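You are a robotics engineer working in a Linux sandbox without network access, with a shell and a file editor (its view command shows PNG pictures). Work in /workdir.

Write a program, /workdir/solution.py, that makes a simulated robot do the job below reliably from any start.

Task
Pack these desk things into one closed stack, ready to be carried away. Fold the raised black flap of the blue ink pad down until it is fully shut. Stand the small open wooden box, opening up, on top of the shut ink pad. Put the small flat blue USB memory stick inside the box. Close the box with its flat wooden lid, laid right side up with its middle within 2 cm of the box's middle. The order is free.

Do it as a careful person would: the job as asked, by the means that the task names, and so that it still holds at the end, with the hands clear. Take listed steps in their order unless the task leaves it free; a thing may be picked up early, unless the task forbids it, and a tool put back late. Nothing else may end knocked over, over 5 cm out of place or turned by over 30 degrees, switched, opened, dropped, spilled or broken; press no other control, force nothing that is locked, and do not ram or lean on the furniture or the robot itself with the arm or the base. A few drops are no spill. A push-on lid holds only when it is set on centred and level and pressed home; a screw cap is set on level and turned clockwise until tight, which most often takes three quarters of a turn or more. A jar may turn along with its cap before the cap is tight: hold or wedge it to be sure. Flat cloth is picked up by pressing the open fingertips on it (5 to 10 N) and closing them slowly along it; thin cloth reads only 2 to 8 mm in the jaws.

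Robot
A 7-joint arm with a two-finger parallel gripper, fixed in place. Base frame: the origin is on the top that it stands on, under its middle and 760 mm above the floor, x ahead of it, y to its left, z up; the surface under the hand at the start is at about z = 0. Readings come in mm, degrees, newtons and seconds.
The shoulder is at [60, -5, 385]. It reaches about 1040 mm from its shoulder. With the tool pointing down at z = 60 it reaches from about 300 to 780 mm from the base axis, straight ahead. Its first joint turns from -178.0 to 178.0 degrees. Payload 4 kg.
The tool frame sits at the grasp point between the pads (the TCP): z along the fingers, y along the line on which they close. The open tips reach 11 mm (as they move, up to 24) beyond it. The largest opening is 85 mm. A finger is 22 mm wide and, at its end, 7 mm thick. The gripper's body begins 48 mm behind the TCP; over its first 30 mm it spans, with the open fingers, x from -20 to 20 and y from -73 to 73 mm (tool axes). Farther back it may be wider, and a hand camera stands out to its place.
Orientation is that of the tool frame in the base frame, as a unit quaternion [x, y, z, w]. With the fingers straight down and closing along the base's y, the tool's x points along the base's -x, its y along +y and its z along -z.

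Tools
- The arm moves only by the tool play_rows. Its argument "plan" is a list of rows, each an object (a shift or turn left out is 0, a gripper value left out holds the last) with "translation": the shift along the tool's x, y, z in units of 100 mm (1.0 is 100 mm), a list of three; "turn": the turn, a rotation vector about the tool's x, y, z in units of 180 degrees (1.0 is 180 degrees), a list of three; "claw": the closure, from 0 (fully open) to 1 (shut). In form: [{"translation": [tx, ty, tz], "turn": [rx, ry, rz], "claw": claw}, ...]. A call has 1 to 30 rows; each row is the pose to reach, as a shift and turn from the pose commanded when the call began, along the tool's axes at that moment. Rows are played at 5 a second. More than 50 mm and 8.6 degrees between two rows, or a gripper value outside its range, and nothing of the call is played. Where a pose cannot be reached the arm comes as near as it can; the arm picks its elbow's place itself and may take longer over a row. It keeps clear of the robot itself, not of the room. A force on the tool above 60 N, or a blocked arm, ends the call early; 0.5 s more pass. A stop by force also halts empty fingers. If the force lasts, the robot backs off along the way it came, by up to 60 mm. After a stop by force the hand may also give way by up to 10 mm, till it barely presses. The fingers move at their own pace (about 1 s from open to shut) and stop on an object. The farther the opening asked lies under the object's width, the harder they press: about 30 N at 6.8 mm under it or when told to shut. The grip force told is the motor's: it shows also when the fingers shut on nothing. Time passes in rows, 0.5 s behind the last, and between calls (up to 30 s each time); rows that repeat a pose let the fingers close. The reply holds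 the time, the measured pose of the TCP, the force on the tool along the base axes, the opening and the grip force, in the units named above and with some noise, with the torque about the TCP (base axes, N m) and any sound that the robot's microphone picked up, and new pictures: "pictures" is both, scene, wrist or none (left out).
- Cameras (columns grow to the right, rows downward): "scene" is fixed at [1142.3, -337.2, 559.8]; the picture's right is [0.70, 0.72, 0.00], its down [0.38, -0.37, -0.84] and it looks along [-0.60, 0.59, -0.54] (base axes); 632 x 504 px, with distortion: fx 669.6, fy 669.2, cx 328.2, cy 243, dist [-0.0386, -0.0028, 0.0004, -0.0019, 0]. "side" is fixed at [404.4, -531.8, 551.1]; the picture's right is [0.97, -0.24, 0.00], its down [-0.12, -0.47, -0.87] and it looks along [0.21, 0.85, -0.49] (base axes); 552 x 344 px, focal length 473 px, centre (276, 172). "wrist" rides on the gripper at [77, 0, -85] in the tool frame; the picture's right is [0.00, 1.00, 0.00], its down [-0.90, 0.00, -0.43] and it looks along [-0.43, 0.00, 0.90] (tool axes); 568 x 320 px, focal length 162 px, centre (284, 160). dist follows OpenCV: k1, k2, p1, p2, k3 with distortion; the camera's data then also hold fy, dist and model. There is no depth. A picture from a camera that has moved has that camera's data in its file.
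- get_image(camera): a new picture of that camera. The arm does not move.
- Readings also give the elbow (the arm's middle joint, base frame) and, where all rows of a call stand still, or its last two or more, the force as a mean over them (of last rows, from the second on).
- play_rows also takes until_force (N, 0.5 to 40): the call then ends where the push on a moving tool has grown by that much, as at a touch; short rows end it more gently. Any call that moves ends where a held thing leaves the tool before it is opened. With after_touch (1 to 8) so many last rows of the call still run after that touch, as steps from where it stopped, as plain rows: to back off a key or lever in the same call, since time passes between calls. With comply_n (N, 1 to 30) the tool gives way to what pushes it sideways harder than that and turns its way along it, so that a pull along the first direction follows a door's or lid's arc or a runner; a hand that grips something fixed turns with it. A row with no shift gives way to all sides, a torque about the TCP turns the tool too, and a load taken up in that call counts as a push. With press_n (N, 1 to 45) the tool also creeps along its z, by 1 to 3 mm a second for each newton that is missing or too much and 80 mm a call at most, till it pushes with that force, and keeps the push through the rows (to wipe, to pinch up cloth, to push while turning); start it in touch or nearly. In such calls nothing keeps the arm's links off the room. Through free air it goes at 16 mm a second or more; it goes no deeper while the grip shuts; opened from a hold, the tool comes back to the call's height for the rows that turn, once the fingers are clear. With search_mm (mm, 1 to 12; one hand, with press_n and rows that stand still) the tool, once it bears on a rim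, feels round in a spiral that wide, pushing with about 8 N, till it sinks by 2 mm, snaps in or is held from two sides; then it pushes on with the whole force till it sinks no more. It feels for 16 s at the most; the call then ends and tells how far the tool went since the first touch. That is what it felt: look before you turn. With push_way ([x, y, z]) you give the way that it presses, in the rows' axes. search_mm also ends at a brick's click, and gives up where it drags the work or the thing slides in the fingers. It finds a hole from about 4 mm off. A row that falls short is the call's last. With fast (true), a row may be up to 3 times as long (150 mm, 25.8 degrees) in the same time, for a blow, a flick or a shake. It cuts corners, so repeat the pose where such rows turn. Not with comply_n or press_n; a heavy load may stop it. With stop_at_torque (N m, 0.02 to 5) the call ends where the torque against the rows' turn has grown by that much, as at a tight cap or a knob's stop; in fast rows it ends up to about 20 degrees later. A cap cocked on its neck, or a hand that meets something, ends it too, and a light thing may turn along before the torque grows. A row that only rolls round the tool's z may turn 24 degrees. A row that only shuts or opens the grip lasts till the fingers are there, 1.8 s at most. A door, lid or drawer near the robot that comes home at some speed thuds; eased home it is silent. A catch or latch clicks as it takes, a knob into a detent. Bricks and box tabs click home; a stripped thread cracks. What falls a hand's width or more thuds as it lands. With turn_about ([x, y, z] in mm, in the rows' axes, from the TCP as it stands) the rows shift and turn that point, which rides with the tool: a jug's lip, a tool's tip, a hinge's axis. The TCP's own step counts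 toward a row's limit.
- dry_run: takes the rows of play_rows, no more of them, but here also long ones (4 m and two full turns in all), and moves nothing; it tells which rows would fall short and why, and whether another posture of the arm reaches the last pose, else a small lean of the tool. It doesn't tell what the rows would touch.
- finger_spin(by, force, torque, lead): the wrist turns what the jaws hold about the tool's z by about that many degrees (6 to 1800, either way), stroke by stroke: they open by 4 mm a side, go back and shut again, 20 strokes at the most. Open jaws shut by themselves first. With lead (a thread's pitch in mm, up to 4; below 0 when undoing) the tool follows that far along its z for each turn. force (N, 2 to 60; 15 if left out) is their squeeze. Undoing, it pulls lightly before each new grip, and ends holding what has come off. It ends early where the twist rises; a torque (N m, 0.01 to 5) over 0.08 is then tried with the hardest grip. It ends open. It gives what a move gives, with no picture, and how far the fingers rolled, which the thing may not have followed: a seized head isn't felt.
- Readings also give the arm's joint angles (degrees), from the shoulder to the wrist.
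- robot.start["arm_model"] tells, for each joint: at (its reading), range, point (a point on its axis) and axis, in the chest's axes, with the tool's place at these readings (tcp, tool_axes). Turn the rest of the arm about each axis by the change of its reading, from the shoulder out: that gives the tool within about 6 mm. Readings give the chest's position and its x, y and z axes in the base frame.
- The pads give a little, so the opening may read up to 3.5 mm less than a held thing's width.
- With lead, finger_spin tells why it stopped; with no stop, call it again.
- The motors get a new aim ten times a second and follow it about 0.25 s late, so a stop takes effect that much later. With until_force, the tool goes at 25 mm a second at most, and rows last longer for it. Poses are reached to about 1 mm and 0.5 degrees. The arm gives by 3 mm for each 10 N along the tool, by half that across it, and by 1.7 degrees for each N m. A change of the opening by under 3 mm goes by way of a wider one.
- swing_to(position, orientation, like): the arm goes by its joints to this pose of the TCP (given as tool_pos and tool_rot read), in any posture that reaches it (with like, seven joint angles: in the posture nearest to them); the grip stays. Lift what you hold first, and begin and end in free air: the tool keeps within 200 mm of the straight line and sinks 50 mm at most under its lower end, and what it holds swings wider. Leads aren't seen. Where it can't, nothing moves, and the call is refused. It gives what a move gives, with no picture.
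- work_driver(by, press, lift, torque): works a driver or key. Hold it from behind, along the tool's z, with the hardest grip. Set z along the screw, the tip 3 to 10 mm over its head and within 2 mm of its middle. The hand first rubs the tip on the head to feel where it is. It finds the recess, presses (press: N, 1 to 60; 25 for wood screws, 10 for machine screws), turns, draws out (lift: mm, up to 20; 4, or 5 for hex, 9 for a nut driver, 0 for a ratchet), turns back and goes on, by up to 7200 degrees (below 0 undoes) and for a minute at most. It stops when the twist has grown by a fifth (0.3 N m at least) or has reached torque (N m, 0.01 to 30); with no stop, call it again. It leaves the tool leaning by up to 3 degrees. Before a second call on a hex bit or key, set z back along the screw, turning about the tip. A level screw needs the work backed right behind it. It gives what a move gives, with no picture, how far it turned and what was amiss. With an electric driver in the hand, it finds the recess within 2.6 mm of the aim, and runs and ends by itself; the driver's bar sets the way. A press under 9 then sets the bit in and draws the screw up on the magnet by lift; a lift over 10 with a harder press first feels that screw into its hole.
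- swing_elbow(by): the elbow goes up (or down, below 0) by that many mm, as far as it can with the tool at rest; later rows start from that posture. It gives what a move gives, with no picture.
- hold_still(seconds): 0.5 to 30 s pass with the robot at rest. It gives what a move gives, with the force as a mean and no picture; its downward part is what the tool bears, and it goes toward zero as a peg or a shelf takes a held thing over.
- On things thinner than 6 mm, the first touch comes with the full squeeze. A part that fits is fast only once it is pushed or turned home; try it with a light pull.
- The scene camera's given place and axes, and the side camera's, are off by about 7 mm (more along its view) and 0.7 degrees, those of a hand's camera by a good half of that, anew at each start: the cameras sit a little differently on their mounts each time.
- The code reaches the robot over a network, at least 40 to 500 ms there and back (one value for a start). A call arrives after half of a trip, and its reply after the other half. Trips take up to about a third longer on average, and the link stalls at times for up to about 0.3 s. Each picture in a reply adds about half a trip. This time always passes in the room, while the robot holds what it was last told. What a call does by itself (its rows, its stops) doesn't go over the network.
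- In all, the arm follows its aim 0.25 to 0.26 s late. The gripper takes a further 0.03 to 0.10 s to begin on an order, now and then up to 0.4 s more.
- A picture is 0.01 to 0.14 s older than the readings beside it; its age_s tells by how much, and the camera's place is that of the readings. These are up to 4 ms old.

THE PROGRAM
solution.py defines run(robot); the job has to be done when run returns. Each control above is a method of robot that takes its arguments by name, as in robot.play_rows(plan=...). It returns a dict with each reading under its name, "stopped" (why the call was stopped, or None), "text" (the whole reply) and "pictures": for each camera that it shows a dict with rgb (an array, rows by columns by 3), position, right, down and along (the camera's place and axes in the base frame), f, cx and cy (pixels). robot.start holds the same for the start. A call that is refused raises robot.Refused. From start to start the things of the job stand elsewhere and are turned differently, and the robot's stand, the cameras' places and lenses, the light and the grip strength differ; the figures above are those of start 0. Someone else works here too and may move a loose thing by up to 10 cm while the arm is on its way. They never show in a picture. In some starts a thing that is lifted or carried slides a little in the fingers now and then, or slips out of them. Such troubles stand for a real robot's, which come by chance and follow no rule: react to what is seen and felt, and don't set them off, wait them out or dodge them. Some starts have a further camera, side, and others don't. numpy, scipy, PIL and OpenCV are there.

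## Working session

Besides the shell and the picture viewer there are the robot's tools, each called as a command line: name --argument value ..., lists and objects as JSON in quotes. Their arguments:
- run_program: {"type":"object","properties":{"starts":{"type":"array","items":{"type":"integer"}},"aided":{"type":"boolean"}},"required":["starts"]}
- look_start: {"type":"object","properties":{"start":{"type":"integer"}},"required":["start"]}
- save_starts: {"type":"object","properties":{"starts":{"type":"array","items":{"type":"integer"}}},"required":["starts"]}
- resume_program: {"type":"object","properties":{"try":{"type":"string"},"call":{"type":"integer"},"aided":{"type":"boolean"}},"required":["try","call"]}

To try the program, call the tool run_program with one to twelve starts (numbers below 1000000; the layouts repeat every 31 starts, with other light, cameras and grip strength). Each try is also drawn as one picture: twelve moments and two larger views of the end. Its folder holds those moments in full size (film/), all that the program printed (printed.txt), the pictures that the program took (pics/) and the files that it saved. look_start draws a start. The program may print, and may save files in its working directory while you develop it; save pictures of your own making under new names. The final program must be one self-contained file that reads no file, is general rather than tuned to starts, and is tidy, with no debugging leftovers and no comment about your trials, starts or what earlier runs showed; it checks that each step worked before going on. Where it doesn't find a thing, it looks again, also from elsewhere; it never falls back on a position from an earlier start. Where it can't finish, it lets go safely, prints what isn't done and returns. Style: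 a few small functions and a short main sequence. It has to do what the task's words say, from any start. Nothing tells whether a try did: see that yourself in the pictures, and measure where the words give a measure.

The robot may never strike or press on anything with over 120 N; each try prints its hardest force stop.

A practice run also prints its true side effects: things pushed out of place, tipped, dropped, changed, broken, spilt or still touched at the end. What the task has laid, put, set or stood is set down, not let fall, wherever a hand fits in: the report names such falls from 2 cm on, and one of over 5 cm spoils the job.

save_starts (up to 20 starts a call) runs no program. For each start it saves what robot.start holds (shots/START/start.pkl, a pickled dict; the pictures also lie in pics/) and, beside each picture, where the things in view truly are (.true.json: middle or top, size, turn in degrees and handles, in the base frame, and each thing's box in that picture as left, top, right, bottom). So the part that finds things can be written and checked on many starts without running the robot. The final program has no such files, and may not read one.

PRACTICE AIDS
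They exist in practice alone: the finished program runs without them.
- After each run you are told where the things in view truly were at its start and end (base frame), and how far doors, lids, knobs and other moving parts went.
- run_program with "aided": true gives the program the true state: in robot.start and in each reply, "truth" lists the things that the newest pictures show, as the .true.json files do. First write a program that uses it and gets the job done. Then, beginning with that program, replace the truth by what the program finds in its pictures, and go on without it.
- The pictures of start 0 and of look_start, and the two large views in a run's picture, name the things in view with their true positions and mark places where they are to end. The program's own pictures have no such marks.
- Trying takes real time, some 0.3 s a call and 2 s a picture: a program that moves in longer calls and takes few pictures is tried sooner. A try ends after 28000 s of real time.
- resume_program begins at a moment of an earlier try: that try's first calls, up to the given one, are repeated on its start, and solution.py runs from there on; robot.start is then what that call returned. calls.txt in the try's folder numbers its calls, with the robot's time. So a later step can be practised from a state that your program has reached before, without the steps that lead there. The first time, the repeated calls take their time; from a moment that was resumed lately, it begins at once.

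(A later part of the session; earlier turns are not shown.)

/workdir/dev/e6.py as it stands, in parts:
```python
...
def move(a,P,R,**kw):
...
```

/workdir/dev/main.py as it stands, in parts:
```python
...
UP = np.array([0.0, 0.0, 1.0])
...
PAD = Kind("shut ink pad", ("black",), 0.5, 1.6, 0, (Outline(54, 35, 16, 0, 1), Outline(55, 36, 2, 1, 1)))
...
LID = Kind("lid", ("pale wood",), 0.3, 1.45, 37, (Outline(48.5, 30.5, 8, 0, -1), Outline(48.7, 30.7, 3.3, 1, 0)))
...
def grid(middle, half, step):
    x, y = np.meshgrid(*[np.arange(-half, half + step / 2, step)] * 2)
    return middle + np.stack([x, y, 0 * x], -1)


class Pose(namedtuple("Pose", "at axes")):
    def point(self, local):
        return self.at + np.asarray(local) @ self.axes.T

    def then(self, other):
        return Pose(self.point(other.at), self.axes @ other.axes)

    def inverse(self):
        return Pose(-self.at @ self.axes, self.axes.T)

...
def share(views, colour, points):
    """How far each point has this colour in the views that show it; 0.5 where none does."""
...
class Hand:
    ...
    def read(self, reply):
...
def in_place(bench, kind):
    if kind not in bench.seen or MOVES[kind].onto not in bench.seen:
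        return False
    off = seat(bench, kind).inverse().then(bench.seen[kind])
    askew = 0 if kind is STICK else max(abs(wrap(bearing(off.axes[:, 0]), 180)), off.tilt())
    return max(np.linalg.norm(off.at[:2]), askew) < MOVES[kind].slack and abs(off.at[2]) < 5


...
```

```bash
cd /workdir && wc dev/main.py && sed -n 1,420p dev/main.py
```

```text
  760  4411 35915 dev/main.py
"""Packs the ink pad, the wooden box, the memory stick and the lid into one closed stack.

Lengths are in mm and angles in degrees. A thing's frame sits in the middle of its underside,
with x along its long side.
"""
from collections import namedtuple
from itertools import combinations, product

import cv2
import numpy as np
from scipy.optimize import least_squares
from scipy.spatial.transform import Rotation

UP = np.array([0.0, 0.0, 1.0])
SHOULDER = np.array([60.0, 0.0, 385.0])
HAND_LENGTH = 309.5
FULLY_OPEN = 85
LOOK_HEIGHT = 110

# Colours as (brightness, pinkness, yellowness) relative to the desk: mean and spread.
COLOURS = {
    "desk": ((-0.05, 0.0, 0.0), (0.25, 0.018, 0.06)),
    "floor": ((-0.8, 0.3, 0.05), (0.4, 0.07, 0.1)),
    "pale wood": ((-0.05, 0.068, -0.07), (0.22, 0.018, 0.035)),
    "dark wood": ((-0.5, 0.11, -0.03), (0.3, 0.022, 0.045)),
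    "ink": ((-1.0, 0.24, -1.04), (0.4, 0.07, 0.13)),
    "blue": ((-0.5, 0.05, -0.68), (0.45, 0.08, 0.14)),
    "black": ((-1.6, 0.04, -0.27), (0.6, 0.07, 0.14)),
}

# A level rectangle of edges. wall: seen from outside (1), from inside (-1) or always (0).
# shade: its outside is mostly brighter (1), darker (-1) or either (0).
Outline = namedtuple("Outline", "half_length half_width height wall shade")
# colours: its own, then what may lie in it. likeness, edges: the least of each that counts as found.
# seat: its height over the desk in the finished stack. outlines: its top comes first.
Kind = namedtuple("Kind", "name colours likeness edges seat outlines")
OPEN_PAD = Kind("open ink pad", ("ink",), 0.5, 1.2, 0, (Outline(48.5, 29.7, 13, 0, -1),))
PAD = Kind("shut ink pad", ("black",), 0.5, 1.6, 0, (Outline(54, 35, 16, 0, 1), Outline(55, 36, 2, 1, 1)))
BOX = Kind("box", ("dark wood", "blue"), 0.1, 3.1, 16,
           (Outline(48.7, 30.3, 23.5, 0, -1), Outline(45.2, 27, 23.5, 0, 1),
            Outline(49, 31, 0.5, 1, 0), Outline(45, 27, 4, -1, 0)))
LID = Kind("lid", ("pale wood",), 0.3, 1.45, 37, (Outline(48.5, 30.5, 8, 0, -1), Outline(48.7, 30.7, 3.3, 1, 0)))
STICK = Kind("memory stick", ("blue",), 0.62, 1.4, 20, (Outline(22.3, 9.2, 9.5, 0, 1), Outline(22.5, 9.5, 1, 1, 1)))
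STICK_ON_EDGE = STICK._replace(outlines=(Outline(22.3, 4.7, 18.5, 0, 1), Outline(22.5, 5, 1, 1, 1)))

# How a thing is moved: onto what; its width; the opening to take it and to let it go; the fingertips'
# height over its underside; how far the hand may lean sideways; its height on the way; how exactly it must lie.
Move = namedtuple("Move", "onto width opening release tips roll carry slack")
MOVES = {
    BOX: Move(PAD, 62, 80, 74, 8, 8, 34, 9),
    STICK: Move(BOX, 19, 32, 24, 2, 12, 47, 25),
    LID: Move(BOX, 62, 77, 72, 2, 2, 47, 6),
}
# Shifts and turns at which the lid is tried when it does not sink in.
NUDGES = ((0, 0, 0), (2, 0, 0), (-2, 0, 0), (0, 1.5, 0), (0, -1.5, 0), (0, 0, 1.2), (0, 0, -1.2),
          (2, 1.5, 0), (-2, 1.5, 0), (2, -1.5, 0), (-2, -1.5, 0), (0, 0, 0))


class Mishap(Exception):
    """A step went wrong in a way that looking and trying again may mend."""


class Stuck(Exception):
    """The job cannot be finished."""


# ---------------------------------------------------------------- geometry

def turn(rotation_vectors):
    return Rotation.from_rotvec(rotation_vectors, degrees=True).as_matrix()


def turn_vector(axes):
    return Rotation.from_matrix(axes).as_rotvec(degrees=True)


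def wrap(angle, period=360):
    return (angle + period / 2) % period - period / 2


def bearing(vector):
    return np.degrees(np.arctan2(vector[1], vector[0]))


def apart(a, b):
    return np.linalg.norm((a - b)[..., :2], axis=-1)


def grid(middle, half, step):
    x, y = np.meshgrid(*[np.arange(-half, half + step / 2, step)] * 2)
    return middle + np.stack([x, y, 0 * x], -1)


class Pose(namedtuple("Pose", "at axes")):
    def point(self, local):
        return self.at + np.asarray(local) @ self.axes.T

    def then(self, other):
        return Pose(self.point(other.at), self.axes @ other.axes)

    def inverse(self):
        return Pose(-self.at @ self.axes, self.axes.T)

    def moved(self, by):
        return Pose(self.at + by, self.axes)

    def turned(self, yaw):
        return Pose(self.at, self.axes @ turn(UP * yaw))

    def level(self, height):
        return Pose(np.r_[self.at[:2], height], turn(UP * bearing(self.axes[:, 0])))

    def tilt(self):
        return np.degrees(np.arccos(min(1, self.axes[2, 2])))


# ---------------------------------------------------------------- pictures

def sample(image, pixels):
    flat = pixels.reshape(len(pixels), -1, 2).astype(np.float32)
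    return cv2.remap(image, flat, None, cv2.INTER_LINEAR).reshape(pixels.shape[:-1] + image.shape[2:])


class Camera:
    """A picture's geometry; mount corrects the given place (shift and turn in the camera's axes)."""

    def __init__(self, picture, mount):
        given = Pose(np.array(picture["position"]), np.column_stack([picture[k] for k in ("right", "down", "along")]))
        self.origin, self.axes = given.then(Pose(mount[:3], turn(mount[3:6])))
        self.focal, self.centre = picture["f"], np.array([picture["cx"], picture["cy"]]) - 0.5

    def pixels(self, points):
        local = (points - self.origin) @ self.axes
        return local[..., :2] / np.maximum(local[..., 2:], 1) * self.focal + self.centre

    def on_plane(self, pixels, height):
        rays = np.c_[(pixels - self.centre) / self.focal, np.ones(len(pixels))] @ self.axes.T
        return self.origin + rays * (height - self.origin[2]) / rays[:, 2:]


def tones(rgb):
    """Brightness, pinkness and yellowness relative to the desk, which cancels exposure and colour cast."""
    red, green, blue = np.moveaxis(np.log(cv2.GaussianBlur(np.float32(rgb), (0, 0), 0.7) + 8), -1, 0)
    tone = np.dstack([green, red - green - 0.7 * (green - blue), green - blue])
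    wood = (green > np.median(green) - 0.1) & (green - blue > 0.15) & (red > green - 0.05)
    return tone - np.median(tone[wood if wood.any() else ~wood], axis=0)


class View(Camera):
    """A picture as maps: each colour's likelihood, the edges' slopes and what is not hidden."""

    def __init__(self, picture, mount=np.zeros(6)):
        super().__init__(picture, mount)
        tone = tones(picture["rgb"])
        odds = {name: np.exp(-0.5 * np.square((tone - mean) / spread).sum(-1)) / np.prod(spread)
                for name, (mean, spread) in COLOURS.items()}
        total = sum(odds.values()) + 2
        self.colour = {name: np.float32(odd / total) for name, odd in odds.items()}
        shade = np.dstack([2 * np.exp(tone[..., 0] / 2), 3 * tone[..., 1], 1.3 * tone[..., 2]])
        slopes = np.gradient(shade, axis=(1, 0))
        busy = cv2.GaussianBlur(np.sqrt(np.square(slopes).sum((0, 3))), (0, 0), 2)
        self.slopes = [slope / (0.04 + 1.6 * busy[..., None]) for slope in slopes]
        self.clear = np.ones_like(busy)
        for polygon in picture.get("hidden", ()):
            self.hide(polygon)

    def hide(self, polygon):
        for image in (self.clear, *self.slopes):
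            cv2.fillPoly(image, [np.int32(self.pixels(polygon))], 0)


def share(views, colour, points):
    """How far each point has this colour in the views that show it; 0.5 where none does."""
    seen, votes = 0.1, 0.05
    for view in views:
        pixels = view.pixels(points)
        clear = sample(view.clear, pixels)
        seen, votes = seen + clear, votes + clear * sample(view.colour[colour], pixels)
    return votes / seen


# ---------------------------------------------------------------- calibration on the desk's grain

def grain(picture, camera, points):
    """The wood grain at these points of the desk as a grey image, and where there is wood."""
    red, green, blue = np.moveaxis(sample(np.float32(picture["rgb"]), camera.pixels(points)), -1, 0)
    wood = (red > 1.1 * blue) & (green > 0.62 * red) & (green > 0.45 * np.percentile(picture["rgb"][..., 1], 85))
    wood = cv2.erode(np.uint8(wood), np.ones((15, 15)))
    grey = np.log(red + green + blue + 10)
    detail = cv2.GaussianBlur(grey, (0, 0), 0.8) - cv2.GaussianBlur(grey, (0, 0), 5)
    return np.clip(detail, -0.06, 0.06) * wood, wood


def grain_matches(pictures, mount, middle, levels):
    """Pixels of pairs of pictures that show the same spot of the desk."""
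    points = grid(middle, 240, 1.5)
    cameras = [Camera(picture, mount) for picture in pictures]
    maps = [grain(picture, camera, points) for picture, camera in zip(pictures, cameras)]
    for i, j in combinations(range(len(pictures)), 2):
        first, second = (np.uint8(128 + 2000 * maps[k][0]) for k in (i, j))
        both = cv2.erode(maps[i][1] & maps[j][1], np.ones((15, 15)))
        spots = cv2.goodFeaturesToTrack(first, 150, 0.02, 10, mask=both, blockSize=11)
        if spots is None:
            continue
        there = cv2.calcOpticalFlowPyrLK(first, second, spots, None, maxLevel=levels)[0]
        back = cv2.calcOpticalFlowPyrLK(second, first, there, None, maxLevel=levels)[0]
        good = apart(back, spots)[:, 0] < 0.5
        yield [(k, cameras[k].pixels(points[0, 0] + np.pad(1.5 * cells[good, 0], ((0, 0), (0, 1)))))
               for k, cells in ((i, spots), (j, there))]


def calibrate(pictures, middle, desk=None):
    """The hand camera's mount and the desk's height (unless given) at which the pictures agree."""
    def agreement(height):
        points = grid(np.r_[middle[:2], height], 200, 4)
        maps = np.array([grain(picture, Camera(picture, np.zeros(6)), points)[0] for picture in pictures])
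        return np.square(maps.sum(0)).sum() / (np.square(maps).sum() + 1e-9)

    def misfit(guess):
        cameras = [Camera(picture, guess) for picture in pictures]
        gaps = [cameras[i].on_plane(a, guess[6]) - cameras[j].on_plane(b, guess[6]) for (i, a), (j, b) in matches]
        prior = np.r_[guess[:3] / 10, guess[3:6]]
        known = [] if desk is None else np.full(500, guess[6] - desk)
        return np.concatenate([gap[:, :2].ravel() for gap in gaps] + [prior, known])

    guess = np.r_[np.zeros(6), max(range(-100, 101, 10), key=agreement) if desk is None else desk]
    for levels in (2, 0):
        matches = list(grain_matches(pictures, guess, np.r_[middle[:2], guess[6]], levels))
        guess = least_squares(misfit, guess, loss="soft_l1").x
        guess = least_squares(misfit, guess, loss="cauchy", f_scale=0.5).x
    return guess[:6], guess[6]


# ---------------------------------------------------------------- finding things

def candidates(kind, views, near, radius, step=2.5):
    """The two best level poses round near whose top has the kind's colour while its surroundings don't."""
    top = kind.outlines[0]
    points = grid(near + UP * 0.7 * top.height, radius + 70, step)
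    colour = share(views, kind.colours[0], points)
    yaws, scores = np.arange(0, 180, 6), []
    for yaw in yaws:
        x, y, _ = np.moveaxis(abs(grid(0, 75, step) @ turn(UP * yaw)), -1, 0)
        outside = np.maximum(x - top.half_length, y - top.half_width)
        inner, ring = outside < 0, (outside > 4) & (outside < 16)
        scores.append(cv2.filter2D(colour, -1, np.float32(inner / inner.sum() - ring / ring.sum())))
    best = np.where(apart(points, near) < radius, np.max(scores, 0), 0)
    for _ in range(2):
        cell = np.unravel_index(best.argmax(), best.shape)
        yield best[cell], Pose(np.r_[points[cell][:2], near[2]], turn(UP * yaws[np.argmax(scores, 0)[cell]]))
        best[apart(points, points[cell]) < 30] = 0


def sides(outline, margin=0):
    """Points along the four sides of an outline grown by margin."""
    along = np.linspace(-0.85, 0.85, 12)
    return np.array([np.c_[(x - y * along) * outline.half_length + x * margin,
                           (y + x * along) * outline.half_width + y * margin, 0 * along + outline.height]
                     for x, y in ((1, 0), (-1, 0), (0, 1), (0, -1))])


def edge_strength(kind, view, at, axes):
    """For many poses, how clearly the view shows the kind's edges there."""
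    points = np.concatenate([sides(outline) for outline in kind.outlines])
    _, _, _, wall, shade = np.repeat(kind.outlines, 4, axis=0).T
    normals = np.tile([(1, 0, 0), (-1, 0, 0), (0, 1, 0), (0, -1, 0)], (len(kind.outlines), 1)) * wall[:, None]
    normals[:, 2] = wall == 0
    to_base = axes.transpose(0, 2, 1)
    world = points @ to_base[:, None] + at[:, None, None]
    visible = np.clip((normals @ to_base * (view.origin - world[:, :, 0])).sum(-1) / 20, 0, 1)
    pixels = view.pixels(world)
    run = pixels[:, :, -1:] - pixels[:, :, :1]
    run /= np.linalg.norm(run, axis=-1, keepdims=True) + 1e-6
    dx, dy = (sample(slope, pixels).reshape(*pixels.shape[:2], 2, -1, 3).mean(3) for slope in view.slopes)
    outward = dy * run[..., :1] - dx * run[..., 1:]
    outward[..., 0] *= np.where(outward[..., 0] * shade[:, None] < 0, 0.3, 1)
    return (np.log1p(np.linalg.norm(outward, axis=-1)).mean(-1) * visible).sum(-1)


def fit(kind, views, pose, spread=(3, 3, 0, 0, 0, 3)):
    """Shifts and turns the pose, by about spread in its own axes, until its edges match the views."""
    random = np.random.default_rng(0)
    freedom = np.count_nonzero(spread)
    steps = random.normal(0, spread, (100 * freedom ** 2, 6))
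    for done in range(4 * freedom):
        at, axes = pose.point(steps[:, :3]), pose.axes @ turn(steps[:, 3:])
        score = np.mean([edge_strength(kind, view, at, axes) for view in views], axis=0)
        elite = steps[np.argsort(-score)[:20]]
        a, b, c = elite[random.integers(20, size=(3, 180))]
        steps = np.r_[elite, a + (b - c) / 3 + random.normal(0, spread, a.shape) / 4 * 0.5 ** (done / freedom)]
    return score.max(), Pose(at[score.argmax()], axes[score.argmax()])


def likeness(kind, views, pose):
    """Near 1 where the top has the kind's colour and that colour ends on all four sides."""
    top = kind.outlines[0]
    inside = sum(share(views, colour, pose.point(sides(top) * (0.7, 0.5, 1))).mean() for colour in kind.colours)
    outside = share(views, kind.colours[0], pose.point(sides(top, 8 + 0.6 * top.height) * (1, 1, 0.5))).mean(1)
    return min(inside, 1) - np.sort(outside)[-2:].mean()


def locate(kind, views, areas, may_lean=False):
    """The kind's pose within the areas (middle at the height of its underside, radius), or None."""
    guesses = sorted((guess for area in areas for guess in candidates(kind, views, *area)), key=lambda g: -g[0])
    guesses = [pose for score, pose in guesses[:4] if score > max(0.2, 0.6 * guesses[0][0])]
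    fits = [(*fit(kind, views, pose), kind) for pose in guesses]
    if may_lean and guesses:
        edges, pose = fit(kind, views, guesses[0], (4, 4, 6, 0 if kind is STICK else 12, 12, 4))
        fits.append((edges / 1.2, pose, kind))
    if kind is STICK:
        fits += [(*fit(STICK_ON_EDGE, views, pose), STICK_ON_EDGE) for pose in guesses[:2]]
    for edges, pose, shape in sorted(fits, key=lambda f: -f[0]):
        if edges > kind.edges and likeness(shape, views, pose) > kind.likeness:
            return pose if shape is kind else pose.then(Pose((0, 4.7, 9.5), turn([90, 0, 0])))
    return None


def leaning_lid(views, box):
    """The lid's pose if it stands against a side of the box, too steep and shaded to be located; else None."""
    starts = [box.turned(yaw).then(Pose((0, 40, 8), turn([-60, 0, 0]))) for yaw in (0, 180)]
    _, pose = max((fit(LID, views, start, (20, 4, 4, 8, 4, 4)) for start in starts), key=lambda f: f[0])
    return pose if share(views, "desk", pose.point(sides(LID.outlines[0], -10))).mean() < 0.15 else None


def confirm(kind, view, pose):
    """The pose refined in a new view that may show only part of the thing, or None if it has been moved."""
    now = fit(kind, [view], pose)[1]
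    bare = share([view], "desk", now.point(sides(kind.outlines[0], -4))).mean(1)
    return now if bare.max() < 0.65 and apart(now.at, pose.at) < 6 else None


# ---------------------------------------------------------------- the arm

def tip_reach(opening):
    """How far the fingertips reach beyond the TCP."""
    return np.sqrt(57.15 ** 2 - (opening / 2 - 4.9) ** 2) - 32.6


def wrist(pose):
    return pose.point(-HAND_LENGTH * UP) - SHOULDER


def wrist_roll(pose):
    """The hand's turn against the arm: 0 with the camera on the far side."""
    return wrap(bearing(pose.axes[:, 1]) + 90 - bearing(wrist(pose)))


def strain(pose):
    """How awkward a hand pose is for the arm; over 8 it is out of reach."""
    reach, out = np.linalg.norm(wrist(pose)), apart(wrist(pose), 0)
    comfort = (wrist_roll(pose) / 125) ** 4 + max(0, reach - 620) / 100 + max(0, 430 - out) / 50
    return comfort + max(0, reach - 714, 265 - reach)


def hand_axes(yaw, pitch=0, roll=0):
    """Fingers down, the camera towards yaw; pitch tips the fingers that way."""
    return Rotation.from_euler("ZYX", [yaw, -pitch, 180 + roll], degrees=True).as_matrix()


def fingertips_at(point, axes, opening):
    """The hand pose whose fingertips are round the point, their lowest corner at its height."""
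    corner = 11 * abs(axes[2, 0]) + (opening / 2 + 4) * abs(axes[2, 1])
    return Pose(point + corner * UP - tip_reach(opening) * axes[:, 2], axes)


def easiest(effort, yaws=(0, 180), max_roll=0):
    """The hand axes with the least effort(axes) and lean, and that cost."""
    options = product(yaws, range(-15, 56, 5), range(-max_roll, max_roll + 1, 2))
    return min(((effort(hand_axes(yaw, pitch, roll)) + (pitch / (25 if pitch > 0 else 12)) ** 2
                 + (roll / (max_roll + 0.1)) ** 2 + yaw % 180 / 90, hand_axes(yaw, pitch, roll))
                for yaw, pitch, roll in options), key=lambda option: option[0])


class Hand:
    def __init__(self, robot):
        self.robot, self.held_width = robot, None
        self.read(robot.start)

    def read(self, reply):
        self.pose = Pose(np.array(reply["tool_pos"]), Rotation.from_quat(reply["tool_rot"]).as_matrix())
        self.opening, self.joints = reply["opening"], np.array(reply["joint angles"])
        stopped = reply.get("stopped") or ""
        if self.held_width and (self.opening < self.held_width - 4 or "left the tool" in stopped):
            self.held_width = None
            raise Mishap("the thing slipped out of the fingers")
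        return stopped

    def follow(self, poses, step=40, **limits):
        """Moves through the poses in straight lines; true if a touch (until_force) ended the move."""
        path = [self.pose]
        for goal in poses:
            start = path[-1]
            shift, twist = goal.at - start.at, turn_vector(start.axes.T @ goal.axes)
            count = int(max(np.linalg.norm(shift) / step, np.linalg.norm(twist) / 8)) + 1
            path += [Pose(start.at + shift * part, start.axes @ turn(twist * part))
                     for part in np.arange(1, count + 1) / count]
        for first in range(1, len(path), 30):
            rows = [self.pose.inverse().then(pose) for pose in path[first:first + 30]]
            plan = [{"translation": (row.at / 100).tolist(), "turn": (turn_vector(row.axes) / 180).tolist()}
                    for row in rows]
            stopped = self.read(self.robot.play_rows(plan=plan, **limits))
            if "as was asked" in stopped:
                return True
            if "left the tool" in stopped:
                return self.follow(path[first:], step, **limits)
            if stopped:
                raise Mishap(stopped)
        return False

    def travel(self, goal):
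        """Moves through free air on an arc round the base, turning the hand the way that the last joint allows."""
        start = self.pose
        sweep = UP * wrap(bearing(goal.at) - bearing(start.at))
        roll = self.joints[6] + wrap(wrist_roll(start) - self.joints[6])
        swing = UP * (wrist_roll(goal) - roll + wrap(bearing(wrist(goal)) - bearing(wrist(start))))
        lean = turn_vector((turn(swing) @ start.axes).T @ goal.axes)
        legs = int(max(abs(swing[2]) / 45, abs(sweep[2]) / 15)) + 1
        for part in np.arange(1, legs + 1) / legs:
            at = turn(sweep * part) @ (start.at + (turn(-sweep) @ goal.at - start.at) * part)
            self.follow([Pose(at, turn(swing * part) @ start.axes @ turn(lean * part))])
```

```bash
cd /workdir && sed -n 420,900p dev/main.py
```

```text
            self.follow([Pose(at, turn(swing * part) @ start.axes @ turn(lean * part))])
            self.tuck_elbow()
        self.follow([goal])

    def tuck_elbow(self):
        """Keeps the elbow high and a little to the left; turning the hand makes it sag sideways."""
        off = 20 - self.joints[2]
        if abs(off) > 10:
            like = self.joints + off * np.array([0.55, 0, 1, 0, -0.7, 0, 0.55])
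            quaternion = Rotation.from_matrix(self.pose.axes).as_quat()
            try:
                self.read(self.robot.swing_to(position=self.pose.at.tolist(), orientation=quaternion.tolist(),
                                              like=like.tolist()))
            except self.robot.Refused:
                self.read(self.robot.swing_elbow(by=300))

    def rise_to(self, height):
        if height > self.pose.at[2] + 3:
            self.follow([self.pose.moved(UP * (height - self.pose.at[2]))], step=20)

    def set_opening(self, width):
        self.held_width = None
        self.read(self.robot.play_rows(plan=[{"claw": 1 - width / FULLY_OPEN}]))

    def picture(self):
        """A picture from the hand camera, with the outlines of the fingers that hide part of it."""
        picture = self.robot.get_image(camera="wrist")["pictures"]["wrist"]
        gap, tip = self.opening / 2 - 1, tip_reach(self.opening) + 2
        finger = np.array([(12, gap + 10, tip), (12, gap, tip), (-12, gap, tip), (-12, gap, -35),
                           (-12, 0, -35), (-12, 0, -60), (20, 80, -60), (16, 45 + gap / 2, -25)])
        return dict(picture, hidden=[self.pose.point(finger * (1, side, 1)) for side in (-1, 1)])


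# ---------------------------------------------------------------- keeping track of the things

class Bench:
    """The hand, the calibration, where each thing was last seen and where it last lay on the desk."""

    def __init__(self, robot):
        self.robot, self.hand = robot, Hand(robot)
        self.mount, self.desk = np.zeros(6), 0.0
        self.pictures, self.views, self.seen, self.home = [], [], {}, {}
        self.middle = self.hand.pose.at * (1, 1, 0)

    def view(self):
        return View(self.hand.picture(), self.mount)

    def note(self, kinds, views, near, radius, close=False):
        """Looks for the kinds round near, in close views also on the pad; returns those found."""
        found = {}
        for kind in kinds:
            areas = [(np.r_[near[:2], self.desk], radius)]
            stacked = close and kind in MOVES and PAD in self.seen and apart(near, self.seen[PAD].at) < radius
            if stacked:
                areas += [(self.seen[PAD].at + UP * height, 80) for height in {kind.seat, min(20, kind.seat)}]
            pose = locate(kind, views, areas, may_lean=close and kind in MOVES)
            if pose is not None:
                found[kind] = self.seen[kind] = pose
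        return found

    def glance(self, kinds):
        """A rough look for the kinds with the fixed camera."""
        picture = self.robot.get_image(camera="scene")["pictures"]["scene"]
        return self.note(kinds, [View(picture)], self.middle, 500)

    def survey(self, sideways=0):
        """Pictures from four sides, high over the middle of the things."""
        outward = self.middle - SHOULDER * (1, 1, 0)
        centre = Pose(SHOULDER * (1, 1, 0), turn(UP * bearing(outward)))
        distance, way = np.clip(np.linalg.norm(outward), 380, 560), 1 if self.hand.joints[6] > 0 else -1
        self.hand.set_opening(FULLY_OPEN)
        pictures = []
        for out, height, yaw, pitch in (0, 220, 100, 0), (50, 190, 35, 15), (-30, 170, -35, 0), (30, 190, -100, 15):
            self.hand.travel(centre.then(Pose((distance + out, sideways, height), hand_axes(way * yaw, pitch))))
            pictures.append(self.hand.picture())
        return pictures

    def look(self, spot):
        """Two close views of a spot: one from above, one from a little towards the middle."""
        def stand(axes):
            back = axes[:, 0] * (1, 1, 0) * (17 + 140 * axes[2, 0])
            return spot.level(self.desk).then(Pose(UP * LOOK_HEIGHT - back, axes))

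        first = stand(easiest(lambda axes: strain(stand(axes)), (0, 90, 180, 270))[1])
        self.hand.rise_to(self.desk + LOOK_HEIGHT)
        self.hand.set_opening(FULLY_OPEN)
        self.views = []
        for pose in first.moved(70 * turn(UP * bearing(self.middle - spot.at))[:, 0]), first:
            self.hand.travel(pose)
            self.views.append(self.view())
        return self.views

    def find(self, kind):
        """The kind's pose from close by, searching more widely if it is not where it was last seen."""
        for sideways in (0, 0, 60, -60, 0):
            for _ in range(2 if kind in self.seen else 0):
                spot = self.seen[kind]
                if not self.note([kind], self.look(spot), spot.at, 200, close=True):
                    break
                if apart(spot.at, self.seen[kind].at) < 40:
                    return self.seen[kind]
            self.hand.rise_to(self.desk + LOOK_HEIGHT)
            views = [View(picture, self.mount) for picture in self.survey(sideways)]
            found = self.note([kind], views, self.middle, 380) or self.glance([kind])
            if not found and kind is LID and (pose := leaning_lid(self.look(self.seen[BOX]), self.seen[BOX])):
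                self.seen[LID] = pose
                return pose
        raise Stuck(f"the {kind.name} is not to be found")


def get_bearings(bench):
    """Finds the things roughly, calibrates the hand camera over them and finds them again with it."""
    kinds = (OPEN_PAD, BOX, STICK, LID)
    if bench.glance(kinds):
        bench.middle = np.mean([pose.at for pose in bench.seen.values()], axis=0)
    bench.pictures = bench.survey()
    bench.mount, bench.desk = calibrate(bench.pictures, bench.hand.pose.at)
    if bench.note(kinds, [View(picture, bench.mount) for picture in bench.pictures], bench.middle, 350):
        bench.middle = np.mean([pose.at for pose in bench.seen.values()], axis=0) * (1, 1, 0)
    return True


# ---------------------------------------------------------------- the flap

def on_flap(angle, out, behind=0):
    """A point by the flap, in the pad's frame with x away from the hinge."""
    return np.array([-37, 0, 8]) + turn([0, -angle, 0]) @ (out, 0, behind)


def flap_shows(views, front):
    """How far the views show a raised black flap at the back of this pad frame."""
    points = np.array([[on_flap(110, out) + (0, y, 0) for y in range(-45, 46, 10)] for out in range(25, 66, 10)])
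    return share(views, "black", front.point(points)).mean()


def fold_flap(bench, front):
    """Sweeps the shut fingers over the flap from behind and presses it home; returns the height felt."""
    hand = bench.hand
    path = [on_flap(angle, 58, 8) - (11, 0, 0) for angle in range(110, 9, -10)]
    path.insert(0, path[0] - (22, 0, 0))

    def pose_at(point, axes):
        return front.then(Pose(point - tip_reach(0) * axes[:, 2], axes))

    _, axes = easiest(lambda axes: max(strain(pose_at(path[k], axes)) for k in (0, -1)), max_roll=10)
    behind = pose_at(path[0], axes)
    hand.travel(behind.moved(UP * 40))
    if hand.follow([behind], until_force=3) or flap_shows([bench.view()], front) < 0.45:
        raise Mishap("the flap is not where it was")
    hand.set_opening(0)
    hand.follow([pose_at(point, axes) for point in path], step=12, until_force=8)
    if not hand.follow([hand.pose.moved(-18 * UP)], step=0.8, until_force=4):
        raise Mishap("the fingers missed the flap")
    return hand.pose.at[2] - fingertips_at(np.zeros(3), hand.pose.axes, 0).at[2]


def shut_flap(bench):
    """Folds the flap down; true if it is then felt and seen to be shut."""
    pad = bench.find(OPEN_PAD)
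    front = max(pad.turned(90), pad.turned(-90), key=lambda pose: flap_shows(bench.views, pose))
    desk = fold_flap(bench, front) - PAD.outlines[0].height
    if abs(desk - bench.desk) > 6 or bench.note([OPEN_PAD], bench.look(pad), pad.at, 200, close=True):
        return False
    bench.mount, bench.desk = calibrate(bench.pictures, bench.middle, desk + 0.5)
    bench.seen[PAD] = pad
    bench.find(PAD)
    return True


# ---------------------------------------------------------------- moving things

def seat(bench, kind):
    """Where the kind belongs, going by where the thing under it was last seen."""
    return bench.seen[MOVES[kind].onto].level(bench.desk + kind.seat)


def in_place(bench, kind):
    if kind not in bench.seen or MOVES[kind].onto not in bench.seen:
        return False
    off = seat(bench, kind).inverse().then(bench.seen[kind])
    askew = 0 if kind is STICK else max(abs(wrap(bearing(off.axes[:, 0]), 180)), off.tilt())
    return max(np.linalg.norm(off.at[:2]), askew) < MOVES[kind].slack and abs(off.at[2]) < 5


def either_way(pose, grip):
    """The easier of the two hand poses that put a thing, held at grip, at this pose or turned half round."""
    return min((pose.turned(yaw).then(grip.inverse()) for yaw in (0, 180)), key=strain)


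def drag(bench, kind):
    """Slides a thing that cannot be gripped where it lies towards bare desk, under the shut fingertips."""
    hand, pose = bench.hand, bench.seen[kind]
    ground, top = pose.level(bench.desk), pose.point(4 * UP)
    ends = [ground.turned(yaw).point((55, 0, 0)) for yaw in range(0, 360, 30) if yaw % 180]
    shift = max(ends, key=lambda end: share(bench.views, "desk", grid(end, 50, 5)).mean()
                - abs(apart(end, SHOULDER) - 500) / 1000) - ground.at
    shift *= 0.55 if kind is STICK else 1
    frame = Pose(top, turn(UP * bearing(top - bench.seen[PAD].at)))
    _, axes = easiest(lambda axes: strain(frame.then(fingertips_at(0, axes, 0))), max_roll=20)
    touch = frame.then(fingertips_at(0, axes, 0))
    hand.rise_to(bench.desk + LOOK_HEIGHT)
    hand.set_opening(0)
    hand.travel(touch.moved(UP * 55))
    if hand.follow([touch.moved(UP * -8)], step=4, until_force=3) and hand.pose.at[2] < touch.at[2] + 25:
        hand.follow([hand.pose] * 10 + [hand.pose.moved(shift)], step=4, press_n=4)
        bench.seen[kind] = pose.moved(shift / 2)


def pick_up(bench, kind):
    """Grips the thing and lifts it; returns its pose in the hand, or None if the fingers don't get at it."""
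    hand, move, pose = bench.hand, MOVES[kind], bench.find(kind)
    tips = UP * move.tips
    if kind is LID and pose.at[2] > bench.desk + LID.seat - 5:
        tips = UP * (bench.desk + LID.seat + 4.5 - pose.at[2])
    if pose.at[2] < bench.desk + 3 or kind not in bench.home:
        bench.home[kind] = pose

    def effort(axes):
        hold = fingertips_at(tips, axes, move.width)
        return strain(pose.then(hold)) + strain(either_way(seat(bench, kind), hold.inverse()))

    cost, axes = easiest(effort, max_roll=move.roll)
    if cost > 12 or pose.tilt() > 25:
        return None
    grasp = pose.then(fingertips_at(tips, axes, move.width))
    hand.travel(grasp.moved(UP * 60))
    hand.set_opening(move.opening)
    blocked = hand.follow([grasp.moved(20 * pose.axes[:, 2]), grasp], step=5, until_force=4)
    pose = confirm(kind, bench.view(), pose)
    if pose is None:
        raise Mishap(f"the {kind.name} is not where it was")
    if blocked:
        return None
    hand.set_opening(move.width - 14)
    if not -12 < hand.opening - move.width < 4:
        hand.set_opening(move.opening)
        return None
    hand.held_width, grip = hand.opening, hand.pose.inverse().then(pose)
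    if abs(axes[2, 1]) < 0.05:
        grip = grip.moved((0, -grip.point(tips)[1], 0))
    hand.follow([hand.pose.moved(UP * max(8, bench.desk + move.carry - pose.at[2]))], step=12)
    return grip


def take_aim(bench, kind, grip):
    """From beside the seat, measures the held thing and the one it goes onto; returns the grip, or None."""
    hand, move = bench.hand, MOVES[kind]
    over = either_way(seat(bench, kind), grip).moved(UP * (move.carry - kind.seat))
    heading = turn(UP * (bearing(over.axes[:, 1]) + 90))
    hand.travel(min((over.moved(heading @ (-45, side, 0)) for side in (-90, 90)),
                    key=lambda pose: strain(pose) + apart(pose.at, hand.pose.at) / 100))
    view = bench.view()
    held = fit(kind, [view], hand.pose.then(grip), (3, 1, 0, 0, 0, 1))[1]
    corners = sides(kind.outlines[0], 4).reshape(-1, 3)
    view.hide(held.point(corners[cv2.convexHull(np.float32(corners[:, :2]), returnPoints=False)[:, 0]]))
    base = confirm(move.onto, view, bench.seen[move.onto])
    if base is None:
        return None
    bench.seen[move.onto] = base
    return hand.pose.inverse().then(held) if move.onto is PAD or in_place(bench, move.onto) else None


def put_down(bench, kind, grip, pose):
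    """Lowers the held thing at this pose until it touches; the lid is tried round about until it sinks in."""
    hand, move = bench.hand, MOVES[kind]
    goal, heights = either_way(pose, grip), []
    hand.travel(goal.moved(UP * (bench.desk + move.carry - pose.at[2])))
    for x, y, yaw in NUDGES if kind is LID else NUDGES[:1]:
        aim = pose.then(Pose((x, y, 0), turn(UP * yaw))).then(pose.inverse()).then(goal)
        hand.rise_to(aim.at[2] + 8)
        hand.follow([aim.moved(UP * 8)], step=5, until_force=3)
        hand.follow([aim.moved(UP * -6)], step=2, until_force=3)
        heights.append(hand.pose.at[2] - aim.at[2])
        if heights[-1] < max(1, max(heights) - 2):
            break
    hand.set_opening(move.release)


def transfer(bench, kind):
    """Carries the thing to its seat, or back to the desk if what it goes onto has been moved."""
    hand, move = bench.hand, MOVES[kind]
    grip = pick_up(bench, kind)
    if grip is None:
        return drag(bench, kind)
    try:
        aimed = take_aim(bench, kind, grip)
        put_down(bench, kind, aimed or grip, seat(bench, kind) if aimed else bench.home[kind])
    finally:
        if hand.held_width:
            hand.follow([hand.pose.moved(UP * -(move.carry + 5))], step=4, until_force=3)
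            hand.set_opening(move.release)
        bench.seen[kind] = hand.pose.then(grip)
    if not aimed:
        bench.find(move.onto)


def next_to_move(bench):
    """Looks at the stack and returns the lowest thing that is not in place, or None if all are."""
    views = bench.look(bench.seen[PAD])
    near = bench.seen[PAD].at
    if LID in bench.home:
        if bench.note([LID], views, near, 200, close=True) and all(in_place(bench, kind) for kind in MOVES):
            return None
        if bench.seen[LID].at[2] > bench.desk + 4:
            return LID
    for kind in BOX, STICK:
        if not (bench.note([kind], views, near, 90, close=True) and in_place(bench, kind)):
            return kind
    return LID


def build_stack(bench):
    """Moves the next thing to its seat; true if there is none left."""
    kind = next_to_move(bench)
    if kind:
        transfer(bench, kind)
    return not kind


def persist(step, bench, tries):
    """Repeats a step until it tells that it is done."""
    for _ in range(tries):
        try:
            if step(bench):
                return
        except Mishap as mishap:
            print("Trying again:", mishap)
    raise Stuck("too many tries")


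def run(robot):
    bench = Bench(robot)
    try:
        persist(get_bearings, bench, 2)
        persist(shut_flap, bench, 5)
        persist(build_stack, bench, 16)
        print("The stack is packed.")
    except Stuck as reason:
        left = [f"the {kind.name} is not in place" for kind in MOVES if not in_place(bench, kind)]
        print(f"Not finished ({reason}):", "; ".join(["the flap is not shut"] * (PAD not in bench.seen) + left))
        bench.hand.rise_to(bench.desk + LOOK_HEIGHT)
```

```bash
cd /workdir && cp dev/main.py dev/main_v2.py && python - <<'EOF'
p='dev/main.py'
s=open(p).read()
old='''    bench.seen[move.onto] = base
    return hand.pose.inverse().then(held) if move.onto is PAD or in_place(bench, move.onto) else None
'''
new='''    bench.seen[move.onto] = base
    if kind is LID and (share([view], "blue", base.point(grid(UP * 14, 40, 2) * (1, 0.6, 1))) > 0.6).mean() < 0.02:
        return None
    return hand.pose.inverse().then(held) if move.onto is PAD or in_place(bench, move.onto) else None
'''
assert old in s
s=s.replace(old,new)
old='''    """From beside the seat, measures the held thing and the one it goes onto; returns the grip, or None."""
'''
new='''    """From beside the seat, measures the held thing and the one it goes onto.

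    Returns the grip, or None if the seat is not ready: moved away or, for the lid, without the stick.
    """
'''
assert old in s
s=s.replace(old,new)
open(p,'w').write(s)
EOF
cat dev/main.py dev/hook.py > solution.py; cat dev/hook.py; cat dev/t3.py | head -60; cat dev/x2.py
```

```text
# ======== development hooks (not part of the final program)
import pickle as _pickle, time as _time, traceback as _tb
_LOG=[]; _T={}; _PICS=[]; _ST={}
class _Proxy:
    def __init__(s,r): s.r=r; s.start=r.start; s.Refused=r.Refused; s.note(r.start)
    def note(s,x):
        t=x.get('truth')
        if t:
            for y in (t.get('things',t) if isinstance(t,dict) else t): _T[y['name']]=y
    def __getattr__(s,n):
        def f(**k):
            x=getattr(s.r,n)(**k); s.note(x)
            if n=='get_image': pic=x['pictures'][k['camera']]; pic['id']=len(_PICS); _PICS.append(dict(pic=pic,truth=dict(_T),cam=k['camera']))
            else: _LOG.append(('call',n,{a:b for a,b in k.items() if a!='plan'},{a:x.get(a) for a in ('time_s','tool_pos','tool_rot','opening','joint angles','elbow','stopped','heard','wrist_force')}))
            return x
        return f
_vi=View.__init__
def _vinit(self,picture,mount=np.zeros(6)):
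    _vi(self,picture,mount); self.id=picture.get('id'); self.mount=np.array(mount)
    if self.id is not None: _PICS[self.id]['pic']=picture
View.__init__=_vinit
def _plain(x):
    if isinstance(x,Pose): return ('pose',np.array(x.at),np.array(x.axes))
    if isinstance(x,Kind): return x.name
    if isinstance(x,View): return ('view',x.id,x.mount)
    if isinstance(x,(list,tuple)): return [_plain(y) for y in x]
    if isinstance(x,(Bench,dict)): return None
    return x
def _trace(name):
    f=globals()[name]
    def g(*a,**k):
        _LOG.append(('in',name,len(_PICS)))
        try: r=f(*a,**k)
        except Exception as e: _LOG.append(('raise',name,repr(e))); raise
        _LOG.append(('out',name,_plain(a),k,_plain(r))); return r
    globals()[name]=g
for _n in 'confirm locate calibrate fold_flap flap_shows drag pick_up take_aim put_down next_to_move'.split(): _trace(_n)
_run=run
def run(robot):
    t=_time.process_time()
    try: _run(_Proxy(robot))
    except Exception: print(_tb.format_exc()[-700:])
    finally: _pickle.dump(dict(log=_LOG,pics=_PICS,cpu=_time.process_time()-t),open('log.pkl','wb'))
import sys; sys.path[:0]=['dev','.']
from rd import *
for d in sys.argv[1:]:
    D=load(d); L=D['log']; out=[]
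    for i,e in enumerate(L):
        if e[0]=='in' and e[1]=='put_down': i0=i
        if e[0]=='out' and e[1]=='put_down':
            k,grip,pose=e[2][1],P(e[2][2]),P(e[2][3]); out.append(k[-3:])
            for x in L[i0:i]:
                if x[0]=='call' and x[3]['stopped']:
                    r=x[3]; h=Pose(np.array(r['tool_pos']),Rotation.from_quat(r['tool_rot']).as_matrix())
                    out.append(str(pose.inverse().point(h.then(grip).at).round(1).tolist()).replace(', ',' '))
        if e[0]=='call' and e[3]['heard']: out.append('%s'%(e[3]['heard']))
    print(d[-7:],'cpu%d'%D['cpu'],lamp(L,int(d.split('start')[1].split('_')[0]))[0],*out)

# messy drops: the first few put_downs of each kind end in a drop near the seat
_pd=put_down; _N={BOX:2,STICK:3,LID:4}; _R=[None]
def put_down(bench,kind,grip,pose):
    if _R[0] is None: _R[0]=np.random.default_rng(int(abs(bench.mount[0])*1e4))
    if _N[kind]>0 and pose.at[2]>bench.desk+10:
        _N[kind]-=1; r=_R[0]; hand=bench.hand; goal=either_way(pose,grip).moved(UP*(bench.desk+MOVES[kind].carry-pose.at[2]))
        t=r.uniform(0.15,0.75); hand.travel(goal.moved((hand.pose.at-goal.at)*t))
        hand.set_opening(MOVES[kind].width+10); hand.robot.hold_still(seconds=1); hand.picture()
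        n={BOX:'wooden card box',STICK:'blue memory stick',LID:'wooden lid'}[kind]
        _LOG.append(('note','DROP %s %s tilt %s #%d'%(n[-5:],pose.level(bench.desk).inverse().point(_T[n]['centre']).round().tolist(),_T[n]['tilt'],len(_PICS)-1)))
        raise Mishap('drop')
    return _pd(bench,kind,grip,pose)
_ps=persist
def persist(step,bench,tries): return _ps(step,bench,tries+12*(tries>10))
def print(*a): pass
```

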